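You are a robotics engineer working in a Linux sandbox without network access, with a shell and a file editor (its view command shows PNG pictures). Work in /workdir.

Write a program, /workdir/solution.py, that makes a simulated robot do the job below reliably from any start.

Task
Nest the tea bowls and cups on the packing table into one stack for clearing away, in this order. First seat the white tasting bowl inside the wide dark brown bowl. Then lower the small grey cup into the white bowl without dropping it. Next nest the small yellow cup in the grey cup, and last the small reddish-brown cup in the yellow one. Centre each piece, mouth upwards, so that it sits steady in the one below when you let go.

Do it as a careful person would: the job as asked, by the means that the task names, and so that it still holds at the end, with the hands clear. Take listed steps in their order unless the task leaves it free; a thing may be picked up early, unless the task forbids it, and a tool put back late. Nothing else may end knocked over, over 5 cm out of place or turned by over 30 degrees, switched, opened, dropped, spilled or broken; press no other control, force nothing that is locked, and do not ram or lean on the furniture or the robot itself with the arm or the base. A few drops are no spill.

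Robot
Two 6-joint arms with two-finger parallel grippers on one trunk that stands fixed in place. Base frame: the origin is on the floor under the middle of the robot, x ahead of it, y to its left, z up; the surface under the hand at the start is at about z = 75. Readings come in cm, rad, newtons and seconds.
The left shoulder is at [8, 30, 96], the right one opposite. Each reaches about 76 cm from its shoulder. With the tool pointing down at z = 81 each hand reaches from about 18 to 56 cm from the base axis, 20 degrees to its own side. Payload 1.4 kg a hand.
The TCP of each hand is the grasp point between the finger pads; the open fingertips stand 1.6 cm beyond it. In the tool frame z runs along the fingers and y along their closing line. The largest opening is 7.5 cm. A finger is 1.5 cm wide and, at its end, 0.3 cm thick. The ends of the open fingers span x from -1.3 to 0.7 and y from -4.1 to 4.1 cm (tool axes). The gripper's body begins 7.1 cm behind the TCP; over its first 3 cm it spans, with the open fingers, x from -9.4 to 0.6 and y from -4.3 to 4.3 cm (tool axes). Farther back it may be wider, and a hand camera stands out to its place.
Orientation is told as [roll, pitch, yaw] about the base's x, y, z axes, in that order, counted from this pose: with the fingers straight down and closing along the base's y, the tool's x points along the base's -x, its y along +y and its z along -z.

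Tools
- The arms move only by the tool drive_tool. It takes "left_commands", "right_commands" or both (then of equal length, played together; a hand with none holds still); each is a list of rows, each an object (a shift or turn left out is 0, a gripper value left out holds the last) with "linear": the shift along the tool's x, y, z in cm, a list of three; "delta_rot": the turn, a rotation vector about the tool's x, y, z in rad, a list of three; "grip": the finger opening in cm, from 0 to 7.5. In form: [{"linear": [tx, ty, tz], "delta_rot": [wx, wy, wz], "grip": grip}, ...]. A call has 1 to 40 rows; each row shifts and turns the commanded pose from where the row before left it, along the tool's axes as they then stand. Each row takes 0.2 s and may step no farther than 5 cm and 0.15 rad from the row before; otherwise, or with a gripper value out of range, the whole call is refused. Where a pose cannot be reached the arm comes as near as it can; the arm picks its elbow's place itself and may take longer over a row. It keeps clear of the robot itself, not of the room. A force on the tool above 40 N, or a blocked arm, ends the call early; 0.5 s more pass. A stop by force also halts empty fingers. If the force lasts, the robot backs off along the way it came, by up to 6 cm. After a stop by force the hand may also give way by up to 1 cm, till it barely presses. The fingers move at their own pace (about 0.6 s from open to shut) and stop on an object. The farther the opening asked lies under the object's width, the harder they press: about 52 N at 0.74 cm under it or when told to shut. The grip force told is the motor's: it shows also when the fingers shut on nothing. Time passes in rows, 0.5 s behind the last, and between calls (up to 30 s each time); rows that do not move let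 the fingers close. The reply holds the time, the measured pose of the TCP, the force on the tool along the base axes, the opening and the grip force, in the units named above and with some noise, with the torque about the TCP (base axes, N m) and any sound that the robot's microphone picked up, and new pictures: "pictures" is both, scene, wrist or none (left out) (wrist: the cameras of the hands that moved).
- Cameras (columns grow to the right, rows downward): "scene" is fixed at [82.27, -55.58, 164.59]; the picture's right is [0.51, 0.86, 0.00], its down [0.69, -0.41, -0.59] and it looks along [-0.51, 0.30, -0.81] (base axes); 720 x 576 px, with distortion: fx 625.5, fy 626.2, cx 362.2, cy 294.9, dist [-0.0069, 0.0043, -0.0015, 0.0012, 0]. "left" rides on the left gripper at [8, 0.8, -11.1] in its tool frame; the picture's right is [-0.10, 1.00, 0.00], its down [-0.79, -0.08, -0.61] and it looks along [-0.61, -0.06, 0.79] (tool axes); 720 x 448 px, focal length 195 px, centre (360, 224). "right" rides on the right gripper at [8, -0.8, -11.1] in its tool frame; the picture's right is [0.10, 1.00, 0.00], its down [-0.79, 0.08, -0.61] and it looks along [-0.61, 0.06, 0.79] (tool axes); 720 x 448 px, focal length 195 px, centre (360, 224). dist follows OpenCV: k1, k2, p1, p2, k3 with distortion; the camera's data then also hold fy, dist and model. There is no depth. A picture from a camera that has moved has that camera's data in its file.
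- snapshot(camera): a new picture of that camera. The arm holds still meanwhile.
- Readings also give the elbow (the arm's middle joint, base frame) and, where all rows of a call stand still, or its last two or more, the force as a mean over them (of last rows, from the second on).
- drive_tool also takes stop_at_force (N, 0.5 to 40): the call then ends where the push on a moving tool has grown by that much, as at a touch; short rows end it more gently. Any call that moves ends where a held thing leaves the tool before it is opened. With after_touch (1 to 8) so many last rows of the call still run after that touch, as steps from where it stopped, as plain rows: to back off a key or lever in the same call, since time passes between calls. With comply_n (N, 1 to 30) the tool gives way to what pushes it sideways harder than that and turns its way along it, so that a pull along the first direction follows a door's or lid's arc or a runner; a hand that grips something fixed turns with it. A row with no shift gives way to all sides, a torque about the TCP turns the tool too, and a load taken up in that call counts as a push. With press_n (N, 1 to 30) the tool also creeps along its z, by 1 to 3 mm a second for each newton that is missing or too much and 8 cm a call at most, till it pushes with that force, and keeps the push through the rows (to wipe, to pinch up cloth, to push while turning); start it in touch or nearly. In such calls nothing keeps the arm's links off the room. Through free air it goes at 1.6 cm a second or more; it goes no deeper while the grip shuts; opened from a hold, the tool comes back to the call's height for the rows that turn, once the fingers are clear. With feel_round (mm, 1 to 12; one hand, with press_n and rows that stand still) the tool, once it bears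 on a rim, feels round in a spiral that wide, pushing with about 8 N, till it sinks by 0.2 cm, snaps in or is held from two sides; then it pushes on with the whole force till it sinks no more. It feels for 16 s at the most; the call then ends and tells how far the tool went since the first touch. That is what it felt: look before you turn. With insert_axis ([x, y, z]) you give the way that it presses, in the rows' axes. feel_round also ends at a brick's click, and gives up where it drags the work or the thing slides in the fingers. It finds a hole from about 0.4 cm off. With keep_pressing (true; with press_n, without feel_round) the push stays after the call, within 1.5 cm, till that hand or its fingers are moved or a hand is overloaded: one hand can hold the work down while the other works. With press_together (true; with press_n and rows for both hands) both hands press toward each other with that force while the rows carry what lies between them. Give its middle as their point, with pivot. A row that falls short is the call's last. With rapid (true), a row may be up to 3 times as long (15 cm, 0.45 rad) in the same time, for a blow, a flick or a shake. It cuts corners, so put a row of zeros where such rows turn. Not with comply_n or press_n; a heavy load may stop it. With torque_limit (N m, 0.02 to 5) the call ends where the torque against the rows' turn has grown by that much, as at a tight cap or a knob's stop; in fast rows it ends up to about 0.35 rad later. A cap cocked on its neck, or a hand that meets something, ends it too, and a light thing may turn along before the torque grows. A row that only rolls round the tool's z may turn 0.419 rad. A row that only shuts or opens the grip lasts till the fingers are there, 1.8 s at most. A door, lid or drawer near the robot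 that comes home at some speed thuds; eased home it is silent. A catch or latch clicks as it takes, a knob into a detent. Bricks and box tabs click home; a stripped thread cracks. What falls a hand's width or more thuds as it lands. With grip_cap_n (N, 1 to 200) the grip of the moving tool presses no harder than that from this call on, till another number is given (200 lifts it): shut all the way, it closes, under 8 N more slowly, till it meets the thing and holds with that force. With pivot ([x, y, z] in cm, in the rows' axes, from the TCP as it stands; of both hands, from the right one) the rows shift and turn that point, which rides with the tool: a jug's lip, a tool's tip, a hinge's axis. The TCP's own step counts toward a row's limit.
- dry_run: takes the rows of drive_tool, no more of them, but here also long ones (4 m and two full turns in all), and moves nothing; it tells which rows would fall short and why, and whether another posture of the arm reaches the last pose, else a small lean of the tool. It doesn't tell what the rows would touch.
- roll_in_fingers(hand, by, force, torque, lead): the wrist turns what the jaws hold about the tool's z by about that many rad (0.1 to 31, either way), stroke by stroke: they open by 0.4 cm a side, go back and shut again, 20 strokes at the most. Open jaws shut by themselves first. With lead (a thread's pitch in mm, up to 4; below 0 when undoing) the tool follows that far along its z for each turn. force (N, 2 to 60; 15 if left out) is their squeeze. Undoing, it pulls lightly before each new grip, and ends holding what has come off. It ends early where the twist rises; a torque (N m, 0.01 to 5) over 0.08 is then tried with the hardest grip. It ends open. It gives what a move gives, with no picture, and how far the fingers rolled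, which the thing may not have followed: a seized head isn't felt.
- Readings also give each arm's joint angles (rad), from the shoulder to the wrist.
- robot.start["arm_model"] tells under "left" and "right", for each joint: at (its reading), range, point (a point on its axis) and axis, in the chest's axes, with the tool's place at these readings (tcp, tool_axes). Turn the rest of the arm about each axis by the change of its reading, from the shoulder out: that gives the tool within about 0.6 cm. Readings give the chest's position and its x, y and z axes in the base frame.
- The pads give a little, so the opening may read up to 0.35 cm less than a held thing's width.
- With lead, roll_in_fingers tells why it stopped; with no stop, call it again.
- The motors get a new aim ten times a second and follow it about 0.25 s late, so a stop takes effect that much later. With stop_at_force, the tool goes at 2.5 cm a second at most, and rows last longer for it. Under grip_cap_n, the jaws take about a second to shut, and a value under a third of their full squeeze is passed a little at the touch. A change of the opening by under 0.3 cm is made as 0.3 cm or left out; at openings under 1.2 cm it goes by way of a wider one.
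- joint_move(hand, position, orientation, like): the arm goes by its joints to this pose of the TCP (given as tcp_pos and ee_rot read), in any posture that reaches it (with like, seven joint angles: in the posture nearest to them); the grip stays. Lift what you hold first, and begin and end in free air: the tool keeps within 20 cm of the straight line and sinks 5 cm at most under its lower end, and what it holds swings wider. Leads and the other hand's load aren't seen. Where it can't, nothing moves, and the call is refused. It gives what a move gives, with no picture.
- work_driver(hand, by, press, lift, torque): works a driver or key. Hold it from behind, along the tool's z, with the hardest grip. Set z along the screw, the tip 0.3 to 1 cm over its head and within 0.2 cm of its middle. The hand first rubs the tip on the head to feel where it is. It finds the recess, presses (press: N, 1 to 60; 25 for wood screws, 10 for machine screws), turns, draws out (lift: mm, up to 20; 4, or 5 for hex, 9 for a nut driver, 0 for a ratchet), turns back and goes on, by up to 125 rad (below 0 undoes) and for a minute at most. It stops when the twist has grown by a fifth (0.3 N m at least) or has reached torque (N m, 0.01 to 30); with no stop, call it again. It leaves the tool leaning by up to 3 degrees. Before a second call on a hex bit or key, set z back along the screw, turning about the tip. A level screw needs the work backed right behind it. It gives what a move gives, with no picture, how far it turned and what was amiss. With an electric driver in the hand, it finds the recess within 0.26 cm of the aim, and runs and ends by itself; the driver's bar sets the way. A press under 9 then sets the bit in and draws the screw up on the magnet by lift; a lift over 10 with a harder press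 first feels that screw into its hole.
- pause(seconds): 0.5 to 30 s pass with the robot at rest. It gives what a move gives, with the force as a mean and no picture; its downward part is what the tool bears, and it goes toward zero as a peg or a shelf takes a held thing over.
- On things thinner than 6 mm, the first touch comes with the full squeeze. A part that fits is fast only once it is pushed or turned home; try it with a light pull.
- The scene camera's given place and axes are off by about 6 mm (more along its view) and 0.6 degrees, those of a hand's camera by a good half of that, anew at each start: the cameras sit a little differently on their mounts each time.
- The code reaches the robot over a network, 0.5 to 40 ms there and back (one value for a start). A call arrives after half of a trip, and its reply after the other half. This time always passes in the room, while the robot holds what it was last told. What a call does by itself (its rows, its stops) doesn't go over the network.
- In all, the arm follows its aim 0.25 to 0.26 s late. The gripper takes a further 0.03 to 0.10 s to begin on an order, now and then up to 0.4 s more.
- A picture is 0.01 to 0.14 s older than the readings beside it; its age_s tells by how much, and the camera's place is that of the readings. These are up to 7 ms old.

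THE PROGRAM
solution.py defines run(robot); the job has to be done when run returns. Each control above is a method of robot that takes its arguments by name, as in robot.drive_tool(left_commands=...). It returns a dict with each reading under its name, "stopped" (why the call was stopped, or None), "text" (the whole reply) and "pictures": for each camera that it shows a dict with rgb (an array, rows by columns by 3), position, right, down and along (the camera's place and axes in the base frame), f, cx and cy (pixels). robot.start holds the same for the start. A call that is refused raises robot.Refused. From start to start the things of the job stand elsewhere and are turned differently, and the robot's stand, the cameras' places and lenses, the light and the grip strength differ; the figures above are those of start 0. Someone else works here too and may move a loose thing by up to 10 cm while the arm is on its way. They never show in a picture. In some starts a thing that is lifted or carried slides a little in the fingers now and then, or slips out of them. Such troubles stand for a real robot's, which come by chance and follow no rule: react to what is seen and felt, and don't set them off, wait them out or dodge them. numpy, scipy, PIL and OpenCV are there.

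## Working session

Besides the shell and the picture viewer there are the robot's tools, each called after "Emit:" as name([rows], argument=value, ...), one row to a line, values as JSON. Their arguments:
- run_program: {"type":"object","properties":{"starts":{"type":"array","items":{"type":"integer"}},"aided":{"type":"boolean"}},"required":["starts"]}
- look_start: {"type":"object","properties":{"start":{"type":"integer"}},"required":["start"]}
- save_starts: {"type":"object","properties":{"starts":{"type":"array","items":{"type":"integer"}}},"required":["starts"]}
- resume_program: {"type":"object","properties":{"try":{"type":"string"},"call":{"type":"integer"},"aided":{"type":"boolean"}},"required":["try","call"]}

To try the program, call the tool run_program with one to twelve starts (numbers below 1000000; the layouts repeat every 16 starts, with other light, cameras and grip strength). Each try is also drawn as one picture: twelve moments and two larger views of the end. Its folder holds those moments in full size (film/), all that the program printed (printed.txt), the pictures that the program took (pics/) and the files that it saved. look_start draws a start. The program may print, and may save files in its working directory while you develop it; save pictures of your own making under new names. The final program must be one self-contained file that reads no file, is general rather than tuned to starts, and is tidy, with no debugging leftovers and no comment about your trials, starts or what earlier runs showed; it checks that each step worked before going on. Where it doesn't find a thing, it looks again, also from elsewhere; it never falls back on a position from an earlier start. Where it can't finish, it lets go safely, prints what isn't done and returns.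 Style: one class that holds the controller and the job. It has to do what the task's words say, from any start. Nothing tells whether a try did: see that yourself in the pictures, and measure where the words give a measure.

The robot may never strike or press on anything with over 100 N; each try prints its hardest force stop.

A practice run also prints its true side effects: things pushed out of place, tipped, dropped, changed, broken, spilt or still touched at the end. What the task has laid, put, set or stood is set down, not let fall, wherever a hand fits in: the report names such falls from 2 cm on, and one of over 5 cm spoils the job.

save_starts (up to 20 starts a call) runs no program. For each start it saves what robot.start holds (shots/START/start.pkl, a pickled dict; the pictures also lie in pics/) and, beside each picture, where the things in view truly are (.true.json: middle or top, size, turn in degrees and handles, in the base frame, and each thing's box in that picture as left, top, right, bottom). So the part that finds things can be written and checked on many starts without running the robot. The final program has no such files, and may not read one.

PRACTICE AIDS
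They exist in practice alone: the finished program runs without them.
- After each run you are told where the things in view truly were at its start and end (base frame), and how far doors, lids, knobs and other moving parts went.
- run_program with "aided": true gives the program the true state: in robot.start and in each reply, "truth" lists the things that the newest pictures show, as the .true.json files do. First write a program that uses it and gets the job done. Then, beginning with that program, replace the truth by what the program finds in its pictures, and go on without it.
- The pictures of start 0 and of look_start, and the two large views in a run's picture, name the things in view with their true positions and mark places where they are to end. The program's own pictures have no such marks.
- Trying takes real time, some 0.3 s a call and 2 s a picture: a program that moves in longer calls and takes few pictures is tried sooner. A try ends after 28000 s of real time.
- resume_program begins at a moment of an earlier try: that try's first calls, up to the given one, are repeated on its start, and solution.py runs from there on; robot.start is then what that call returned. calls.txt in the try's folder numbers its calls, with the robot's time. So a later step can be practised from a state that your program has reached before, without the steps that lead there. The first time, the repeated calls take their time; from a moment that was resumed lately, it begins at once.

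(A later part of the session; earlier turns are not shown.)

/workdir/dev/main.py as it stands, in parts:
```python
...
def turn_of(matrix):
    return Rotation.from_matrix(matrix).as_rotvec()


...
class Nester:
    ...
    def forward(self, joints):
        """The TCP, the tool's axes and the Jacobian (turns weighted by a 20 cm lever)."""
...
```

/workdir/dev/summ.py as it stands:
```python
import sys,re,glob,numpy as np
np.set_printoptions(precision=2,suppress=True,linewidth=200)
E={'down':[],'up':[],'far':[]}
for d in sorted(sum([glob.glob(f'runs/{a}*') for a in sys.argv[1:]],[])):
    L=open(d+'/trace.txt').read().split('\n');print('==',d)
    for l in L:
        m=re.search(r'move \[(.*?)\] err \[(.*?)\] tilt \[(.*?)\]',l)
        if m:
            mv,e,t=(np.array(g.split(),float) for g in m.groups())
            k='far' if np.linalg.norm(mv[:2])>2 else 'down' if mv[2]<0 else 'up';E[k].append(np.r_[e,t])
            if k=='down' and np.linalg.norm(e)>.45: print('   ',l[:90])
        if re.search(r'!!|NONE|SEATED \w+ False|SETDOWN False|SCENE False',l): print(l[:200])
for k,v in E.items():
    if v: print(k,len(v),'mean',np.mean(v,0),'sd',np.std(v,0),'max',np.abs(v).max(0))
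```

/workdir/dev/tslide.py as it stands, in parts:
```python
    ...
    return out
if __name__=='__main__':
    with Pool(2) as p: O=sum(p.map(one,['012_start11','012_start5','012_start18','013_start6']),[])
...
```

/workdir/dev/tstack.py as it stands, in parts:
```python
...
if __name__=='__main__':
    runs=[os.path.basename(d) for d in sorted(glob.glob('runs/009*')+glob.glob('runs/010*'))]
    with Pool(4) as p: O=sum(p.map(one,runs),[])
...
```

Emit:
run_program(starts=[20,24,28,30,35,43])

```text
start 20: the program ran to its end; ended at 212 s after 97 calls; force stops 0; side effects: none; picture: runs/015_start20/film.png
truly, at the start (base frame, cm): tasting bowl middle [38.2, -14.4, 77.3], turned 26.0 degrees; slop bowl middle [39.0, -38.8, 78.1], turned -3.0 degrees; tea cup middle [58.8, -25.6, 76.7], turned 90.0 degrees; tea cup middle [39.7, -55.8, 76.7], turned 152.0 degrees; tea cup middle [55.5, -49.5, 76.7], turned -55.0 degrees; display turntable plug middle [37.0, 44.0, 85.0], turned 90.0 degrees; display turntable cord middle [40.6, 39.7, 76.6]; turntable plate middle [53.5, 32.0, 79.0], turned to -0.0 degrees (shut 0.0, open 360.0); display turntable middle [54.8, 32.0, 76.7], turned 90.0 degrees; tea jar middle [56.7, -36.3, 78.3], turned 90.0 degrees; teapot lid middle [52.5, -22.0, 81.0], turned 122.0 degrees; teapot middle [51.9, -22.7, 77.8], turned 52.0 degrees; tea cloth middle [41.9, 6.3, 75.1], its own corners [[48.0, -5.9, 75.1], [51.4, 15.6, 75.1], [36.4, 18.2, 75.1], [33.0, -3.2, 75.2]], 100% lying open; cork stopper middle [64.1, -38.3, 81.6], turned 90.0 degrees; rubber stamp middle [42.0, -70.0, 78.9], turned 90.0 degrees; kettle base plug middle [37.0, 66.0, 85.0], turned 90.0 degrees
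truly, at the end (base frame, cm): tasting bowl middle [39.0, -38.8, 77.9], turned -7.0 degrees; slop bowl middle [39.0, -38.8, 78.1], turned -3.0 degrees; tea cup middle [39.1, -38.7, 77.8], turned 70.0 degrees; tea cup middle [39.1, -38.7, 79.8], turned 174.0 degrees; tea cup middle [39.0, -38.6, 81.9], turned -48.0 degrees; display turntable plug middle [37.0, 44.0, 85.0], turned 90.0 degrees; teapot lid middle [52.5, -22.0, 81.0], turned 122.0 degrees; teapot middle [51.9, -22.7, 77.8], turned 51.0 degrees; tea jar middle [56.7, -36.3, 78.3], turned 90.0 degrees; turntable plate middle [53.5, 32.0, 79.0], turned to -0.0 degrees (shut 0.0, open 360.0); display turntable middle [54.8, 32.0, 76.7], turned 90.0 degrees; cork stopper middle [64.1, -38.3, 81.6], turned 90.0 degrees; teapot lid middle [60.2, -16.0, 81.2], turned 162.0 degrees; teapot middle [59.2, -16.0, 77.9], turned 2.0 degrees; tea caddy middle [64.1, -38.3, 78.2], turned 90.0 degrees; tea cloth middle [41.9, 6.3, 75.1], its own corners [[48.0, -5.9, 75.1], [51.4, 15.6, 75.1], [36.4, 18.2, 75.1], [33.0, -3.2, 75.2]], 100% lying open
truly, parts that move: turntable plate turns from 0 (shut) to 360 (open) degrees: -0 at the start, -0 to -0 on the way, -0 at the end; ink pad lid turns from 0 (shut) to 180 (open) degrees: 180 at the start, 180 to 180 on the way, 180 at the end; dial turns from 0 (shut) to 355 (open) degrees: 0 at the start, 0 to 0 on the way, 0 at the end
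The white bowl is 0.1 cm off centre, -0.1 cm above its seat and tilted by 0 degrees.
The grey cup is 0.2 cm off centre, -0.1 cm above its seat and tilted by 2 degrees.
The yellow cup is 0.0 cm off centre, +0.1 cm above its seat and tilted by 3 degrees.
The reddish-brown cup is 0.1 cm off centre, +0.1 cm above its seat and tilted by 1 degrees.
The stack is complete.

start 24: the program ran to its end; ended at 281 s after 133 calls; force stops 0; side effects: none; picture: runs/015_start24/film.png
truly, at the start (base frame, cm): tasting bowl middle [43.4, -6.6, 77.3], turned 170.0 degrees; slop bowl middle [47.7, -37.1, 78.1], turned -87.0 degrees; tea cup middle [63.8, -20.6, 76.7], turned 90.0 degrees; tea cup middle [43.8, -50.5, 76.7], turned -140.0 degrees; tea cup middle [61.3, -44.9, 76.7], turned -176.0 degrees; display turntable plug middle [42.0, 49.0, 85.0], turned 90.0 degrees; display turntable cord middle [45.6, 44.8, 76.6]; tea cloth middle [46.9, 11.4, 75.1], its own corners [[53.0, -0.8, 75.1], [56.4, 20.6, 75.1], [41.4, 23.2, 75.1], [38.0, 1.8, 75.2]], 100% lying open; turntable plate middle [58.5, 37.0, 79.0], turned to -0.0 degrees (shut 0.0, open 360.0); display turntable middle [59.8, 37.0, 76.7], turned 90.0 degrees; teapot lid middle [57.5, -17.0, 81.0], turned 122.0 degrees; teapot middle [56.9, -17.7, 77.8], turned 52.0 degrees; tea jar middle [61.7, -31.3, 78.3], turned 90.0 degrees
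truly, at the end (base frame, cm): tasting bowl middle [48.6, -37.6, 77.9], turned 133.0 degrees; slop bowl middle [47.7, -37.1, 78.1], turned -87.0 degrees; tea cup middle [48.8, -37.6, 77.8], turned 74.0 degrees; tea cup middle [48.8, -37.6, 79.8], turned -121.0 degrees; tea cup middle [48.8, -37.6, 81.9], turned -170.0 degrees; display turntable plug middle [42.0, 49.0, 85.0], turned 90.0 degrees; display turntable cord middle [45.6, 44.8, 76.6]; teapot lid middle [57.5, -17.0, 81.0], turned 122.0 degrees; tea jar middle [61.7, -31.3, 78.3], turned 90.0 degrees; teapot middle [56.9, -17.7, 77.8], turned 51.0 degrees; tea cloth middle [46.9, 11.4, 75.1], its own corners [[53.0, -0.8, 75.1], [56.4, 20.6, 75.1], [41.4, 23.2, 75.1], [38.0, 1.8, 75.2]], 100% lying open; turntable plate middle [58.5, 37.0, 79.0], turned to -0.0 degrees (shut 0.0, open 360.0); display turntable middle [59.8, 37.0, 76.7], turned 90.0 degrees; cork stopper middle [69.1, -33.3, 81.6], turned 90.0 degrees; tea caddy middle [69.1, -33.3, 78.2], turned 90.0 degrees; rubber stamp middle [47.0, -65.0, 78.9], turned 90.0 degrees
truly, parts that move: turntable plate turns from 0 (shut) to 360 (open) degrees: -0 at the start, -0 to -0 on the way, -0 at the end; ink pad lid turns from 0 (shut) to 180 (open) degrees: 180 at the start, 180 to 180 on the way, 180 at the end; dial turns from 0 (shut) to 355 (open) degrees: 0 at the start, 0 to 0 on the way, 0 at the end
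The white bowl is 0.1 cm off centre, +0.0 cm above its seat and tilted by 0 degrees.
The grey cup is 1.1 cm off centre, -0.1 cm above its seat and tilted by 1 degrees.
The grey cup is 0.6 cm off centre, -0.1 cm above its seat and tilted by 1 degrees.
The yellow cup is 0.1 cm off centre, +0.1 cm above its seat and tilted by 3 degrees.
The reddish-brown cup is 0.2 cm off centre, +0.2 cm above its seat and tilted by 1 degrees.
The stack is complete.

start 28: the program ran to its end; ended at 202 s after 95 calls; force stops 0; side effects: none; picture: runs/015_start28/film.png
truly, at the start (base frame, cm): tasting bowl middle [39.2, -13.9, 77.3], turned 95.0 degrees; slop bowl middle [38.6, -42.5, 78.1], turned 159.0 degrees; tea cup middle [58.8, -25.6, 76.7], turned 90.0 degrees; tea cup middle [40.1, -56.4, 76.7], turned -2.0 degrees; tea cup middle [55.9, -48.1, 76.7], turned 68.0 degrees; display turntable plug middle [37.0, 44.0, 85.0], turned 90.0 degrees; display turntable cord middle [40.6, 39.7, 76.6]; turntable plate middle [53.5, 32.0, 79.0], turned to -0.0 degrees (shut 0.0, open 360.0); display turntable middle [54.8, 32.0, 76.7], turned 90.0 degrees; teapot lid middle [52.5, -22.0, 81.0], turned 122.0 degrees; tea jar middle [56.7, -36.3, 78.3], turned 90.0 degrees; teapot middle [51.9, -22.7, 77.8], turned 52.0 degrees; tea cloth middle [41.9, 6.3, 75.1], its own corners [[48.0, -5.9, 75.1], [51.4, 15.6, 75.1], [36.4, 18.2, 75.1], [33.0, -3.2, 75.2]], 100% lying open; cork stopper middle [64.1, -38.3, 81.6], turned 90.0 degrees; turntable key middle [63.0, 32.0, 77.5], slid to -0.0 (shut 0.0, open 0.2); kettle base plug middle [37.0, 66.0, 85.0], turned 90.0 degrees
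truly, at the end (base frame, cm): tasting bowl middle [38.8, -42.4, 77.9], turned 45.0 degrees; slop bowl middle [38.6, -42.5, 78.1], turned 158.0 degrees; tea cup middle [38.8, -42.3, 77.8], turned 64.0 degrees; tea cup middle [38.8, -42.3, 79.8], turned 17.0 degrees; tea cup middle [38.8, -42.3, 81.9], turned 66.0 degrees; display turntable plug middle [37.0, 44.0, 85.0], turned 90.0 degrees; teapot lid middle [52.5, -22.0, 81.0], turned 122.0 degrees; display turntable cord middle [40.6, 39.7, 76.6]; teapot middle [51.9, -22.7, 77.8], turned 51.0 degrees; tea jar middle [56.7, -36.3, 78.3], turned 90.0 degrees; turntable plate middle [53.5, 32.0, 79.0], turned to -0.0 degrees (shut 0.0, open 360.0); display turntable middle [54.8, 32.0, 76.7], turned 90.0 degrees; cork stopper middle [64.1, -38.3, 81.6], turned 90.0 degrees; teapot lid middle [60.2, -16.0, 81.2], turned 162.0 degrees; teapot middle [59.2, -16.0, 77.9], turned 2.0 degrees; tea caddy middle [64.1, -38.3, 78.2], turned 90.0 degrees
truly, parts that move: turntable plate turns from 0 (shut) to 360 (open) degrees: -0 at the start, -0 to -0 on the way, -0 at the end; turntable key slides from 0 (shut) to 2 (open) mm: -0 at the start, -0 to -0 on the way, -0 at the end; ink pad lid turns from 0 (shut) to 180 (open) degrees: 180 at the start, 180 to 180 on the way, 180 at the end; dial turns from 0 (shut) to 355 (open) degrees: 0 at the start, 0 to 0 on the way, 0 at the end
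The white bowl is 0.2 cm off centre, -0.2 cm above its seat and tilted by 1 degrees.
The grey cup is 0.1 cm off centre, -0.1 cm above its seat and tilted by 1 degrees.
The yellow cup is 0.0 cm off centre, +0.1 cm above its seat and tilted by 2 degrees.
The reddish-brown cup is 0.1 cm off centre, +0.2 cm above its seat and tilted by 2 degrees.
The stack is complete.

start 30: the program ran to its end; ended at 236 s after 104 calls; force stops 0; side effects: none; picture: runs/015_start30/film.png
truly, at the start (base frame, cm): tasting bowl middle [38.6, -24.3, 77.3], turned -96.0 degrees; slop bowl middle [44.2, -41.3, 78.1], turned -3.0 degrees; tea cup middle [58.8, -20.6, 76.7], turned 90.0 degrees; tea cup middle [38.3, -54.3, 76.7], turned -83.0 degrees; tea cup middle [56.6, -43.7, 76.7], turned 12.0 degrees; display turntable plug middle [37.0, 49.0, 85.0], turned 90.0 degrees; display turntable cord middle [40.6, 44.7, 76.6]; turntable plate middle [53.5, 37.0, 79.0], turned to -0.0 degrees (shut 0.0, open 360.0); tea cloth middle [41.9, 11.3, 75.1], its own corners [[48.0, -0.9, 75.1], [51.4, 20.6, 75.1], [36.4, 23.2, 75.1], [33.0, 1.8, 75.2]], 100% lying open; display turntable middle [54.8, 37.0, 76.7], turned 90.0 degrees; tea jar middle [56.7, -31.3, 78.3], turned 90.0 degrees; teapot lid middle [52.5, -17.0, 81.0], turned 122.0 degrees; teapot middle [51.9, -17.7, 77.8], turned 52.0 degrees; rubber stamp middle [42.0, -65.0, 78.9], turned 90.0 degrees; cork stopper middle [64.1, -33.3, 81.6], turned 90.0 degrees; worn gift box lid middle [60.7, 5.2, 82.0], turned 92.0 degrees
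truly, at the end (base frame, cm): tasting bowl middle [44.0, -41.3, 77.9], turned -122.0 degrees; slop bowl middle [44.2, -41.3, 78.1], turned -3.0 degrees; tea cup middle [43.8, -41.3, 77.8], turned 65.0 degrees; tea cup middle [43.8, -41.3, 79.8], turned -62.0 degrees; tea cup middle [43.8, -41.3, 81.8], turned 11.0 degrees; display turntable plug middle [37.0, 49.0, 85.0], turned 90.0 degrees; teapot lid middle [52.5, -17.0, 81.0], turned 122.0 degrees; tea jar middle [56.7, -31.3, 78.3], turned 90.0 degrees; teapot middle [51.9, -17.7, 77.8], turned 52.0 degrees; turntable plate middle [53.5, 37.0, 79.0], turned to -0.0 degrees (shut 0.0, open 360.0); tea cloth middle [41.9, 11.3, 75.1], its own corners [[48.0, -0.9, 75.1], [51.4, 20.6, 75.1], [36.4, 23.2, 75.1], [33.0, 1.8, 75.2]], 100% lying open; cork stopper middle [64.1, -33.3, 81.6], turned 90.0 degrees; display turntable middle [54.8, 37.0, 76.7], turned 90.0 degrees; tea caddy middle [64.1, -33.3, 78.2], turned 90.0 degrees; clay teapot lid middle [66.9, -26.3, 80.7], turned 90.0 degrees; teapot lid middle [60.2, -11.0, 81.2], turned 162.0 degrees
truly, parts that move: turntable plate turns from 0 (shut) to 360 (open) degrees: -0 at the start, -0 to -0 on the way, -0 at the end; ink pad lid turns from 0 (shut) to 180 (open) degrees: 180 at the start, 180 to 180 on the way, 180 at the end; dial turns from 0 (shut) to 355 (open) degrees: 0 at the start, 0 to 0 on the way, 0 at the end
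The white bowl is 0.2 cm off centre, -0.2 cm above its seat and tilted by 1 degrees.
The grey cup is 0.5 cm off centre, -0.0 cm above its seat and tilted by 1 degrees.
The yellow cup is 0.0 cm off centre, +0.1 cm above its seat and tilted by 1 degrees.
The reddish-brown cup is 0.1 cm off centre, +0.2 cm above its seat and tilted by 1 degrees.
The stack is complete.

start 35: the program ran to its end; ended at 197 s after 92 calls; force stops 0; side effects: none; picture: runs/015_start35/film.png
truly, at the start (base frame, cm): tasting bowl middle [39.0, -15.0, 77.3], turned 90.0 degrees; slop bowl middle [39.0, -39.3, 78.1], turned 172.0 degrees; tea cup middle [58.8, -20.6, 76.7], turned 90.0 degrees; tea cup middle [39.3, -55.1, 76.7], turned -149.0 degrees; tea cup middle [54.5, -42.5, 76.7], turned 85.0 degrees; display turntable plug middle [37.0, 49.0, 85.0], turned 90.0 degrees; display turntable cord middle [40.6, 44.7, 76.6]; turntable plate middle [53.5, 37.0, 79.0], turned to -0.0 degrees (shut 0.0, open 360.0); tea jar middle [56.7, -31.3, 78.3], turned 90.0 degrees; tea cloth middle [41.9, 11.3, 75.1], its own corners [[48.0, -0.9, 75.1], [51.4, 20.6, 75.1], [36.4, 23.2, 75.1], [33.0, 1.8, 75.2]], 100% lying open; teapot lid middle [52.5, -17.0, 81.0], turned 122.0 degrees; display turntable middle [54.8, 37.0, 76.7], turned 90.0 degrees; teapot middle [51.9, -17.7, 77.8], turned 52.0 degrees; cork stopper middle [64.1, -33.3, 81.6], turned 90.0 degrees; rubber stamp middle [42.0, -65.0, 78.9], turned 90.0 degrees; tea caddy middle [64.1, -33.3, 78.2], turned 90.0 degrees
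truly, at the end (base frame, cm): tasting bowl middle [39.0, -39.5, 77.9], turned 49.0 degrees; slop bowl middle [39.0, -39.3, 78.1], turned 172.0 degrees; tea cup middle [38.9, -39.4, 77.8], turned 64.0 degrees; tea cup middle [38.9, -39.4, 79.8], turned -128.0 degrees; tea cup middle [39.0, -39.3, 81.7], turned 83.0 degrees; display turntable plug middle [37.0, 49.0, 85.0], turned 90.0 degrees; teapot lid middle [52.5, -17.0, 81.0], turned 122.0 degrees; display turntable cord middle [40.6, 44.7, 76.6]; tea jar middle [56.7, -31.3, 78.3], turned 90.0 degrees; teapot middle [51.9, -17.7, 77.8], turned 51.0 degrees; turntable plate middle [53.5, 37.0, 79.0], turned to -0.0 degrees (shut 0.0, open 360.0); tea cloth middle [41.9, 11.3, 75.1], its own corners [[48.0, -0.9, 75.1], [51.4, 20.6, 75.1], [36.4, 23.2, 75.1], [33.0, 1.8, 75.2]], 100% lying open; cork stopper middle [64.1, -33.3, 81.6], turned 90.0 degrees; display turntable middle [54.8, 37.0, 76.7], turned 90.0 degrees; tea caddy middle [64.1, -33.3, 78.2], turned 90.0 degrees; clay teapot lid middle [66.9, -26.3, 80.7], turned 90.0 degrees
truly, parts that move: turntable plate turns from 0 (shut) to 360 (open) degrees: -0 at the start, -0 to -0 on the way, -0 at the end; ink pad lid turns from 0 (shut) to 180 (open) degrees: 180 at the start, 180 to 180 on the way, 180 at the end; dial turns from 0 (shut) to 355 (open) degrees: 0 at the start, 0 to 0 on the way, 0 at the end
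The white bowl is 0.3 cm off centre, +0.1 cm above its seat and tilted by 0 degrees.
The grey cup is 0.1 cm off centre, -0.1 cm above its seat and tilted by 0 degrees.
The yellow cup is 0.0 cm off centre, -0.0 cm above its seat and tilted by 2 degrees.
The reddish-brown cup is 0.2 cm off centre, +0.2 cm above its seat and tilted by 1 degrees.
The stack is complete.

start 43: the program ran to its end; ended at 207 s after 94 calls; force stops 0; side effects: none; picture: runs/015_start43/film.png
truly, at the start (base frame, cm): tasting bowl middle [38.0, -7.1, 77.3], turned 113.0 degrees; slop bowl middle [40.1, -38.3, 78.1], turned 75.0 degrees; tea cup middle [58.8, -20.6, 76.7], turned 90.0 degrees; tea cup middle [46.4, -55.3, 76.7], turned -58.0 degrees; tea cup middle [55.2, -40.8, 76.7], turned -157.0 degrees; display turntable plug middle [37.0, 49.0, 85.0], turned 90.0 degrees; display turntable cord middle [40.6, 44.7, 76.6]; rubber stamp middle [42.0, -65.0, 78.9], turned 90.0 degrees; turntable plate middle [53.5, 37.0, 79.0], turned to -0.0 degrees (shut 0.0, open 360.0); tea cloth middle [41.9, 11.3, 75.1], its own corners [[48.0, -0.9, 75.1], [51.4, 20.6, 75.1], [36.4, 23.2, 75.1], [33.0, 1.8, 75.2]], 100% lying open; display turntable middle [54.8, 37.0, 76.7], turned 90.0 degrees; tea jar middle [56.7, -31.3, 78.3], turned 90.0 degrees; old order slip middle [56.0, -57.5, 75.0], its own corners [[59.6, -64.6, 75.0], [61.4, -51.7, 75.0], [52.4, -50.4, 75.0], [50.6, -63.3, 75.0]], 100% lying open; cork stopper middle [64.1, -33.3, 81.6], turned 90.0 degrees; turntable key middle [63.0, 37.0, 77.5], slid to -0.0 (shut 0.0, open 0.2); teapot lid middle [52.5, -17.0, 81.0], turned 122.0 degrees
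truly, at the end (base frame, cm): tasting bowl middle [40.3, -38.4, 77.9], turned 63.0 degrees; slop bowl middle [40.1, -38.3, 78.1], turned 75.0 degrees; tea cup middle [40.1, -38.5, 77.8], turned 65.0 degrees; tea cup middle [40.1, -38.5, 79.8], turned -36.0 degrees; tea cup middle [40.2, -38.5, 81.8], turned -158.0 degrees; display turntable plug middle [37.0, 49.0, 85.0], turned 90.0 degrees; teapot lid middle [52.5, -17.0, 81.0], turned 122.0 degrees; display turntable cord middle [40.6, 44.7, 76.6]; tea jar middle [56.7, -31.3, 78.3], turned 90.0 degrees; teapot middle [51.9, -17.7, 77.8], turned 52.0 degrees; turntable plate middle [53.5, 37.0, 79.0], turned to -0.0 degrees (shut 0.0, open 360.0); tea cloth middle [41.9, 11.3, 75.1], its own corners [[48.0, -0.9, 75.1], [51.4, 20.6, 75.1], [36.4, 23.2, 75.1], [33.0, 1.8, 75.2]], 100% lying open; cork stopper middle [64.1, -33.3, 81.6], turned 90.0 degrees; display turntable middle [54.8, 37.0, 76.7], turned 90.0 degrees; tea caddy middle [64.1, -33.3, 78.2], turned 90.0 degrees; clay teapot lid middle [66.9, -26.3, 80.7], turned 90.0 degrees
truly, parts that move: turntable plate turns from 0 (shut) to 360 (open) degrees: -0 at the start, -0 to -0 on the way, -0 at the end; turntable key slides from 0 (shut) to 2 (open) mm: -0 at the start, -0 to -0 on the way, -0 at the end; ink pad lid turns from 0 (shut) to 180 (open) degrees: 180 at the start, 180 to 180 on the way, 180 at the end; dial turns from 0 (shut) to 355 (open) degrees: 0 at the start, 0 to 0 on the way, 0 at the end
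The white bowl is 0.1 cm off centre, -0.0 cm above its seat and tilted by 1 degrees.
The grey cup is 0.1 cm off centre, -0.1 cm above its seat and tilted by 1 degrees.
The yellow cup is 0.0 cm off centre, +0.1 cm above its seat and tilted by 1 degrees.
The reddish-brown cup is 0.1 cm off centre, +0.1 cm above its seat and tilted by 2 degrees.
The stack is complete.
```

```bash
cd /workdir; python3 dev/summ.py 015 | cut -c1-170; awk '/PICK \(.grey/{f=1} /PICK \(.yellow/{f=0} f' runs/015_start24/trace.txt | sed 's/ L \[\[.*//' | cut -c1-150 | head -90
```

```text
== runs/015_start20
   #1 NONE white [ 38.25 -14.24  78.99] (1.0, 0.2, 0.02) [(0.07, -0.18, 0.84), (0.08, -0.05, 0.87), (0.07, -0.14, 0.82), (0.07, -0.06, 0.86)]
          move [ 0.2  -0.76 -6.98] err [0.3  0.09 0.39] tilt [-0.7 -0. ] L [[-3, -16, -1, -10,
          move [ 0.4  -0.77 -6.72] err [ 0.19 -0.01  0.45] tilt [-0.8 -0.2] L [[-3, -11, -4, -
== runs/015_start24
          move [ 0.41  0.29 -2.41] err [-0.28  0.02 -0.39] tilt [ 0.6 -0.2] L [[-3, -20, -9, -
          move [ 0.07 -0.14 -2.98] err [-0.32 -0.14 -1.06] tilt [-4.7 -0.7] L [[-3, -14, -20, 
          move [-0.26 -0.05 -0.85] err [0.05 0.03 0.52] tilt [-9.2 -1.5] L [[-3, -2, -38, -2, 
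          move [-0.14 -0.13 -2.94] err [-0.3   0.   -0.98] tilt [1.8 0.2] L [[-5, -2, -44, -10
          move [ 0.35 -0.03 -1.54] err [-0.31  0.01 -0.84] tilt [ 1.3 -0.1] L [[-5, -2, -44, -
          move [ 0.33  0.04 -1.2 ] err [ 0.78 -0.07  0.25] tilt [-0.9  0.3] L [[-5, -2, -38, -
SEATED grey False
          move [-0.1  -0.12 -2.05] err [ 0.4  -0.05  0.31] tilt [-0.9  0. ] L [[-5, -10, -18, 
          move [-0.28  0.1  -0.2 ] err [-0.43 -0.05 -0.98] tilt [-1.5  0.7] L [[-4, -8, -19, 0
          move [-0.13  0.19 -0.67] err [-0.21  0.09 -0.56] tilt [-6.   1.5] L [[-4, 0, -25, 6,
          move [ 1.17 -0.49 -2.1 ] err [-0.33  0.07 -0.72] tilt [ 1.5 -0.2] L [[-5, -12, -26, 
          move [ 0.33 -0.26 -1.1 ] err [-0.09  0.02 -0.48] tilt [ 0.8 -0.4] L [[-4, -12, -26, 
== runs/015_start28
          move [-0.19 -0.17 -2.2 ] err [ 0.2  -0.12  0.43] tilt [-0.6  0. ] L [[-4, -16, -12, 
== runs/015_start30
   #11 NONE grey [ 58.83 -20.62  78.02] (1.0, 0.2, 0.012) [(0.2, -0.45, 0.84), (0.14, -0.3, 0.78), (0.15, -0.36, 0.8), (0.14, -0.31, 0.78)]
   load grey [-0.52  0.01  0.39] d [-0.27 -0.14 -0.45] 1.5 !!SLIDE 
          move [ 0.27  0.09 -1.77] err [-0.47  0.05 -0.27] tilt [0.7 0. ] L [[-6, -15, 4, 5, -
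          move [ 0.04  0.   -0.24] err [0.21 0.07 0.41] tilt [-0.4 -0.1] L [[-8, -8, -11, -7, 
== runs/015_start35
== runs/015_start43
          move [-0.49 -0.82 -2.42] err [-0.39  0.12 -0.3 ] tilt [0.6 0.1] L [[-5, -15, -12, -1
down 153 mean [-0.02 -0.01 -0.03 -0.31 -0.01] sd [0.17 0.09 0.25 1.42 0.34] max [0.78 0.27 1.06 9.2  1.5 ]
up 84 mean [-0.04 -0.   -0.09 -0.47  0.03] sd [0.18 0.1  0.44 1.87 0.43] max [ 0.54  0.3   1.45 10.    2.  ]
far 62 mean [-0.03  0.01  0.05 -0.35 -0.  ] sd [0.16 0.1  0.29 1.88 0.43] max [0.47 0.29 0.71 9.5  2.  ]
PICK ('grey',)
  t=69.9 n=42 pt=[ 64.13 -21.04  86.57] lag=[ 0.09 -0.24  0.68] lean=27 F=[-8.  -2.  -0.8] op=1.6
      move [15.99 16.25 -0.09] err [0.12 0.02 0.57] tilt [-9.5 -1.5]
   #7 see grey [ 64.07 -20.32  78.29] d=[0.06 0.74 0.11] n=[-0.2 -0.2] q=0.77 seen=1.00 sag=[-0.1  1.3]
  t=73.4 n=11 pt=[ 64.05 -20.23  80.1 ] lag=[ 0.13 -0.13  0.71] lean=23 F=[-3.2 -0.4  0.4] op=1.6
      move [-0.09  0.7  -6.87] err [0.02 0.12 0.4 ] tilt [-5.5 -1. ]
   #8 see grey [ 64.12 -20.37  78.25] d=[ 0.09 -0.02 -0.03] n=[-0.1  0.1] q=0.74 seen=0.86 sag=[-0.3  1.5]
  t=76.3 n=10 pt=[ 63.8  -20.51  76.06] lag=[-0.17  0.11  0.07] lean=22 F=[-1.6  0.  -0.6] op=1.6
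      move [ 0.07 -0.14 -2.98] err [-0.32 -0.14 -1.06] tilt [-4.7 -0.7]
  t=79.0 n=10 pt=[ 63.84 -20.31  76.01] lag=[ 0.03  0.01 -0.12] lean=21 F=[6.9 1.  0. ] op=1.6
      move [0.32 0.14 1.06] err [-0.28  0.06 -1.11] tilt [-4.3 -0.8]
  t=81.2 n=8 pt=[ 64.3  -20.35  77.99] lag=[-0.29  0.11 -0.64] lean=23 F=[-2.6  1.  -1.4] op=1.6
      move [ 0.28 -0.06  1.11] err [0.18 0.02 0.86] tilt [-5.9 -0.9]
PICK ('grey',)
  t=84.5 n=13 pt=[ 64.39 -20.32  86.85] lag=[-0.09  0.04 -0.48] lean=27 F=[-1.  -0.1 -1.4] op=1.6
      move [0.   0.   8.01] err [0.08 0.03 0.85] tilt [-10.   -1.6]
  t=86.6 n=7 pt=[ 64.17 -20.34  86.52] lag=[0.08 0.07 0.83] lean=26 F=[-7.6 -1.1 -1. ] op=1.6
      move [-0.26 -0.05 -0.85] err [0.05 0.03 0.52] tilt [-9.2 -1.5]
   #9 see grey [ 64.03 -20.4   78.27] d=[-0.09 -0.03  0.02] n=[-0.1 -0.1] q=0.76 seen=1.00 sag=[-0.2  1.6]
  t=90.2 n=11 pt=[ 63.92 -20.48  79.82] lag=[0.08 0.09 0.64] lean=22 F=[-6.3 -0.9  0.4] op=1.6
      move [-0.15 -0.08 -6.83] err [-0.09 -0.05  0.13] tilt [-5.1 -0.8]
   #10 see grey [ 64.12 -20.54  78.25] d=[ 0.12 -0.11 -0.02] n=[0.  0.1] q=0.72 seen=0.84 sag=[-0.3  1.7]
  t=92.9 n=10 pt=[ 64.05 -20.52  77.32] lag=[0.23 0.21 1.05] lean=21 F=[-0.3  0.   1.8] op=1.6
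      move [ 0.2  -0.06 -2.7 ] err [-0.08  0.01  0.2 ] tilt [-4.2 -0.7]
  t=98.4 grip 5.2 -> 3.69 pt=[ 64.12 -20.45  77.27]
  t=102.1 n=15 pt=[ 64.08 -20.54  89.21] lag=[-0.26 -0.02 -0.04] lean=27 F=[-5.7 -1.8 -1.9] op=3.69
      move [0.   0.   9.65] err [-0.04 -0.    1.31] tilt [-5.9 -0.8]
PLACE ('grey',)
  t=115.5 n=62 pt=[ 47.84 -37.37  87.42] lag=[-0.26  0.1  -0.52] lean=21 F=[ 3.  -0.3 -0.9] op=3.76
      move [-16.19 -16.75  -1.31] err [-0.05 -0.08 -0.48] tilt [0.9 0.2]
   load grey [-0.39 -0.03  0.75] d [0.01 0.05 0.07] 1.8  
   #11 see brown [ 47.87 -37.41  81.02] d=[-0.03 -0.12  0.02] n=[0.1 0. ] q=0.72 seen=0.71 sag=[-0.3  1.7]
   #12 see white [ 47.72 -37.45  80.03] d=[-0.01  0.    0.01] n=[-0.2  0.2] q=0.90 seen=0.78 sag=[-0.2  1.6]
  t=118.7 n=9 pt=[ 47.42 -37.45  83.44] lag=[-0.03  0.1   0.49] lean=20 F=[0.1 0.4 1.5] op=3.78
      move [-0.14 -0.13 -2.94] err [-0.3   0.   -0.98] tilt [1.8 0.2]
   load grey [-0.38  0.    0.78] d [0.01 0.03 0.02] 0.3  
   #13 see brown [ 47.93 -37.41  80.98] d=[ 0.05  0.   -0.04] n=[0.2 0.2] q=0.72 seen=0.67 sag=[-0.2  1.6]
  t=121.8 n=8 pt=[ 47.47 -37.43  81.04] lag=[-0.01  0.05  0.48] lean=20 F=[0.2 0.8 1.3] op=3.78
      move [ 0.35 -0.03 -1.54] err [-0.31  0.01 -0.84] tilt [ 1.3 -0.1]
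   load grey [-0.4  -0.04  0.71] d [-0.02 -0.04 -0.06] 1.8  
   #14 see brown [ 47.95 -37.39  80.98] d=[ 0.01  0.01 -0.01] n=[ 0.5 -0.1] q=0.76 seen=0.71 sag=[-0.1  1.4]
  t=124.9 n=7 pt=[ 48.58 -37.5   80.16] lag=[-0.6   0.12  0.19] lean=20 F=[-3.  -0.1  1.3] op=3.8
      move [ 0.33  0.04 -1.2 ] err [ 0.78 -0.07  0.25] tilt [-0.9  0.3]
  t=125.8 n=2 pt=[ 48.57 -37.49  79.76] lag=[-0.6   0.13  0.1 ] lean=20 F=[-5.8  0.7  0.3] op=3.8
  t=126.7 n=2 pt=[ 48.56 -37.49  79.52] lag=[-0.61  0.13  0.16] lean=20 F=[-4.1  0.   0.2] op=3.82
  t=127.6 n=2 pt=[ 48.63 -37.52  79.28] lag=[-0.54  0.1   0.22] lean=20 F=[-3.   0.   2.2] op=3.82
  t=128.6 n=2 pt=[ 48.87 -37.58  79.27] lag=[-0.31  0.04  0.5 ] lean=20 F=[-1.3 -0.3  2.3] op=3.82
  t=129.5 n=2 pt=[ 48.93 -37.61  79.25] lag=[-0.25  0.01  0.78] lean=20 F=[-3.   0.4  2.6] op=3.82
SETDOWN True [ 1.13 -0.19 -0.05] F [-3.   0.4  2.6]
  t=130.6 grip 1.6 -> 1.61 pt=[ 49.14 -37.52  77.98]
  t=134.0 n=14 pt=[ 49.32 -37.54  86.36] lag=[-0.35  0.06 -0.7 ] lean=17 F=[-0.5  0.2 -2. ] op=1.61
      move [0.   0.   8.02] err [ 0.18 -0.02  0.36] tilt [-0.1  0.1]
  t=136.1 n=8 pt=[ 48.03 -37.47  85.74] lag=[-0.14  0.08 -0.36] lean=17 F=[ 4.5 -0.4 -0.9] op=1.61
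      move [-1.37  0.15 -0.36] err [ 0.08 -0.08 -0.26] tilt [ 0.2 -0.1]
   #15 see brown [ 47.97 -37.33  81.02] d=[0.02 0.06 0.03] n=[0.1 0. ] q=0.71 seen=0.90 sag=[-0.   0.9]
   #16 see grey [ 48.86 -37.72  79.21] d=[ 1.04 -0.35 -0.12] n=[-0.4 -0.7] q=0.83 seen=1.00 sag=[-0.   0.8]
SEATED grey False
PICK ('grey',)
  t=138.3 n=7 pt=[ 49.07 -37.79  86.26] lag=[-0.06  0.18  0.37] lean=17 F=[-5.4  2.1 -0.3] op=1.61
      move [ 0.83 -0.25  0.26] err [ 0.2  -0.07  0.26] tilt [ 0.  -0.1]
   #17 see grey [ 48.8  -37.77  79.19] d=[-0.06 -0.06 -0.02] n=[-0.4 -0.5] q=0.85 seen=1.00 sag=[-0.   0.8]
  t=141.5 n=10 pt=[ 48.75 -37.72  80.54] lag=[0.14 0.11 0.77] lean=17 F=[0.2 0.7 2.2] op=1.61
      move [-0.27  0.   -5.65] err [-0.04  0.07 -0.08] tilt [-0.1 -0. ]
   #18 see grey [ 48.84 -37.72  79.19] d=[ 0.04  0.05 -0.  ] n=[-0.9  0.5] q=0.78 seen=0.83 sag=[-0.   0.8]
  t=144.1 n=9 pt=[ 48.77 -37.71  77.86] lag=[0.11 0.01 0.6 ] lean=18 F=[-2.  -0.8  1.8] op=1.61
      move [ 0.11 -0.01 -2.48] err [-0.09  0.02 -0.2 ] tilt [0.5 0.1]
  t=149.6 grip 5.2 -> 3.57 pt=[ 48.81 -37.71  77.87]
  t=152.7 n=13 pt=[ 48.89 -37.76  88.05] lag=[-0.43  0.14 -0.88] lean=16 F=[ 0.8  0.1 -2.9] op=3.59
      move [0.   0.   8.71] err [ 0.05 -0.04  0.15] tilt [ 0.1 -0.2]
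PLACE ('grey',)
  t=154.7 n=7 pt=[ 47.92 -37.32  87.77] lag=[-0.28  0.06 -0.51] lean=17 F=[ 3.9 -0.5 -1.1] op=3.59
      move [-0.91  0.43 -0.15] err [-0.06  0.01 -0.13] tilt [-0.   0.2]
   load grey [-0.4   0.    0.31] d [ 0.08  0.02 -0.04] 1.0  
   #19 see brown [ 48.04 -37.18  81.03] d=[0.06 0.15 0.  ] n=[0.  0.1] q=0.74 seen=0.69 sag=[-0.   0.8]
   #20 see white [ 48.61 -37.5   80.04] d=[ 0.72 -0.3  -0.01] n=[-0.7  0.2] q=0.92 seen=0.75 sag=[0.1 0.8]
  t=158.0 n=9 pt=[ 48.56 -37.62  84.33] lag=[-0.02  0.08  0.49] lean=17 F=[-0.5 -1.3  0.9] op=3.61
      move [ 0.77 -0.22 -3.38] err [-0.05 -0.12 -0.09] tilt [ 0.2 -0. ]
   load grey [-0.42 -0.05  0.36] d [-0.01 -0.05  0.06] 0.9  
   #21 see brown [ 48.01 -37.28  80.99] d=[-0.04 -0.12 -0.04] n=[0.1 0.1] q=0.79 seen=0.71 sag=[0.1 0.8]
  t=161.3 n=8 pt=[ 48.64 -37.64  81.88] lag=[0.1  0.11 0.53] lean=18 F=[0.2 0.2 0.9] op=3.61
      move [-0.01  0.06 -2.4 ] err [ 0.07 -0.03  0.01] tilt [-0. -0.]
   load grey [-0.44  0.04  0.32] d [-0.03  0.09 -0.05] 1.9  
   #22 see brown [ 48.   -37.34  80.99] d=[-0.01 -0.06 -0.  ] n=[ 0.2 -0. ] q=0.78 seen=0.73 sag=[0.2 0.7]
  t=164.2 n=8 pt=[ 48.96 -37.73  80.2 ] lag=[-0.3  0.1  0.3] lean=17 F=[-2.9  0.5  0.7] op=3.63
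      move [-0.1  -0.12 -2.05] err [ 0.4  -0.05  0.31] tilt [-0.9  0. ]
  t=165.2 n=2 pt=[ 48.98 -37.72  79.93] lag=[-0.28  0.11  0.33] lean=17 F=[-1.4 -0.2  0.9] op=3.63
  t=166.1 n=2 pt=[ 48.97 -37.77  79.74] lag=[-0.29  0.06  0.44] lean=17 F=[-0.8  0.4  1.6] op=3.63
  t=167.0 n=2 pt=[ 49.04 -37.77  79.48] lag=[-0.22  0.06  0.48] lean=17 F=[-1.1 -0.4  0.9] op=3.63
  t=168.0 n=2 pt=[ 49.14 -37.77  79.31] lag=[-0.12  0.06  0.61] lean=17 F=[-0.7 -0.2  1.4] op=3.63
  t=168.9 n=2 pt=[ 49.15 -37.79  79.29] lag=[-0.11  0.04  0.89] lean=17 F=[-0.6 -0.8  4.3] op=3.63
```

```bash
cd /workdir; cat > dev/lagdata.py <<'EOF'
import sys,pickle,glob,os
sys.path.insert(0,'dev')
from main import *
np.set_printoptions(precision=1,suppress=True,linewidth=220)
class R: pass
def ik(n,q,tcp,tool):
    for _ in range(30):
        p,a,J=n.forward(q);e=np.r_[tcp-p,20*turn_of(tool@a.T)]
        if np.linalg.norm(e)<1e-4: break
        q=q+np.linalg.pinv(J,1e-6)@e
    return q
def data(d):
    M,st=pickle.load(open(d+'/moves.pkl','rb'));r=R();r.start=st;n=Nester(r);out=[]
    for (q0,t0,T0,qs),aim,q1,t1,T1,ok,load in M:
        if not ok: continue
        a=ik(n,q1,*aim);b=ik(n,q1,t1,T1);b0=ik(n,q0,t0,T0)
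        out.append(dict(q0=b0,q1=b,aim=a,goal=qs,load=load,read=q1,t0=t0,t1=t1,J=n.forward(b)[2]))
    return out
if __name__=='__main__':
    D={os.path.basename(d):data(d) for d in sorted(glob.glob('runs/009*')+glob.glob('runs/010*'))}
    pickle.dump(D,open('tmp/lag.pkl','wb'))
    import matplotlib;matplotlib.use('Agg');import matplotlib.pyplot as plt
    names=['009_start8','010_start5','010_start18','010_start11']
    fig,ax=plt.subplots(4,4,figsize=(18,13))
    for i,k in enumerate(names):
        for j,jj in enumerate([0,1,3,4]):
            X=np.array([m['q1'][jj]-m['q0'][jj] for m in D[k]])*1000;Y=np.array([m['aim'][jj]-m['q1'][jj] for m in D[k]])*1000
            c=[np.linalg.norm(m['t1'][:2]-[8,-30]) for m in D[k]]
            s=ax[i,j].scatter(X,Y,c=c,cmap='jet',vmin=30,vmax=57);ax[i,j].set_xscale('symlog',linthresh=5);ax[i,j].grid();ax[i,j].set_title(f'{k} joint {jj}')
    plt.tight_layout();plt.savefig('tmp/lag.png',dpi=75)
    print(np.array([m['q1']-m['read'] for m in D[names[0]]]).std(0)*1000)
EOF
python3 dev/lagdata.py
```

```text
Traceback (most recent call last):
  File "/workdir/dev/lagdata.py", line 20, in <module>
    D={os.path.basename(d):data(d) for d in sorted(glob.glob('runs/009*')+glob.glob('runs/010*'))}
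                           ~~~~^^^
  File "/workdir/dev/lagdata.py", line 13, in data
    M,st=pickle.load(open(d+'/moves.pkl','rb'));r=R();r.start=st;n=Nester(r);out=[]
                     ~~~~^^^^^^^^^^^^^^^^^^^^^
FileNotFoundError: [Errno 2] No such file or directory: 'runs/009_start3/moves.pkl'
```

```bash
cd /workdir; ls runs/*/moves.pkl | tr '\n' ' '; sed -i "s#glob.glob('runs/009\*')+glob.glob('runs/010\*')#glob.glob('runs/010*')#; s/009_start8/010_start12/" dev/lagdata.py; python3 dev/lagdata.py
```

```text
runs/010_start10/moves.pkl runs/010_start11/moves.pkl runs/010_start12/moves.pkl runs/010_start13/moves.pkl runs/010_start14/moves.pkl runs/010_start15/moves.pkl runs/010_start17/moves.pkl runs/010_start18/moves.pkl runs/010_start5/moves.pkl runs/010_start6/moves.pkl runs/010_start7/moves.pkl runs/010_start9/moves.pkl Traceback (most recent call last):
  File "/workdir/dev/lagdata.py", line 22, in <module>
    import matplotlib;matplotlib.use('Agg');import matplotlib.pyplot as plt
    ^^^^^^^^^^^^^^^^^
ModuleNotFoundError: No module named 'matplotlib'
```

View /workdir/tmp/lag.png

```text
The path /workdir/tmp/lag.png does not exist. Please provide a valid path.
```

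```bash
cd /workdir; cat > dev/plt.py <<'EOF'
import numpy as np,cv2
def scatter(X,Y,C,title,xl,yl,size=(400,300),sym=False,cl=(30,57)):
    im=np.full((size[1],size[0],3),255,np.uint8);f=(lambda x:np.arcsinh(np.asarray(x,float)/3)) if sym else (lambda x:np.asarray(x,float))
    px=lambda x:int((f(x)-f(xl[0]))/(f(xl[1])-f(xl[0]))*size[0]);py=lambda y:int((yl[1]-y)/(yl[1]-yl[0])*size[1])
    for x in ([-100,-10,0,10,100] if sym else np.linspace(xl[0],xl[1],5)[1:-1]):
        cv2.line(im,(px(x),0),(px(x),size[1]),(210,)*3);cv2.putText(im,f'{x:g}',(px(x),size[1]-4),0,.4,(0,0,0))
    for y in np.arange(np.ceil(yl[0]/10)*10,yl[1],10):
        cv2.line(im,(0,py(y)),(size[0],py(y)),(210,)*3 if y else (90,)*3);cv2.putText(im,f'{y:g}',(2,py(y)),0,.4,(0,0,0))
    for x,y,c in zip(X,Y,C):
        col=cv2.applyColorMap(np.uint8([[np.clip((c-cl[0])/(cl[1]-cl[0]),0,1)*255]]),cv2.COLORMAP_JET)[0,0].tolist()
        cv2.circle(im,(px(x),py(y)),3,col,-1)
    cv2.putText(im,title,(30,14),0,.5,(0,0,0));cv2.rectangle(im,(0,0),(size[0]-1,size[1]-1),(0,0,0));return im
def sheet(ims,path,cols): cv2.imwrite(path,np.vstack([np.hstack(ims[i:i+cols]) for i in range(0,len(ims),cols)]))
EOF
cat > dev/lagplot.py <<'EOF'
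import sys,pickle;sys.path.insert(0,'dev')
from plt import *
D=pickle.load(open('tmp/lag.pkl','rb'));ims=[]
for k in sys.argv[1:]:
    for jj in [0,1,3,4]:
        X=np.array([m['q1'][jj]-m['q0'][jj] for m in D[k]])*1000;Y=np.array([m['aim'][jj]-m['q1'][jj] for m in D[k]])*1000
        ims.append(scatter(X,Y,[np.linalg.norm(m['t1'][:2]-[8,-30]) for m in D[k]],f'{k} joint {jj}',(-1000,1000),(-28,28),sym=True))
sheet(ims,'tmp/lag.png',4)
print((np.array([m['q1']-m['read'] for m in D[k]]).std(0)*1000).round(1))
EOF
python3 dev/lagplot.py 010_start12 010_start5 010_start18 010_start11
```

```text
[0.7 1.  0.  1.5 1.2 1.  1. ]
```

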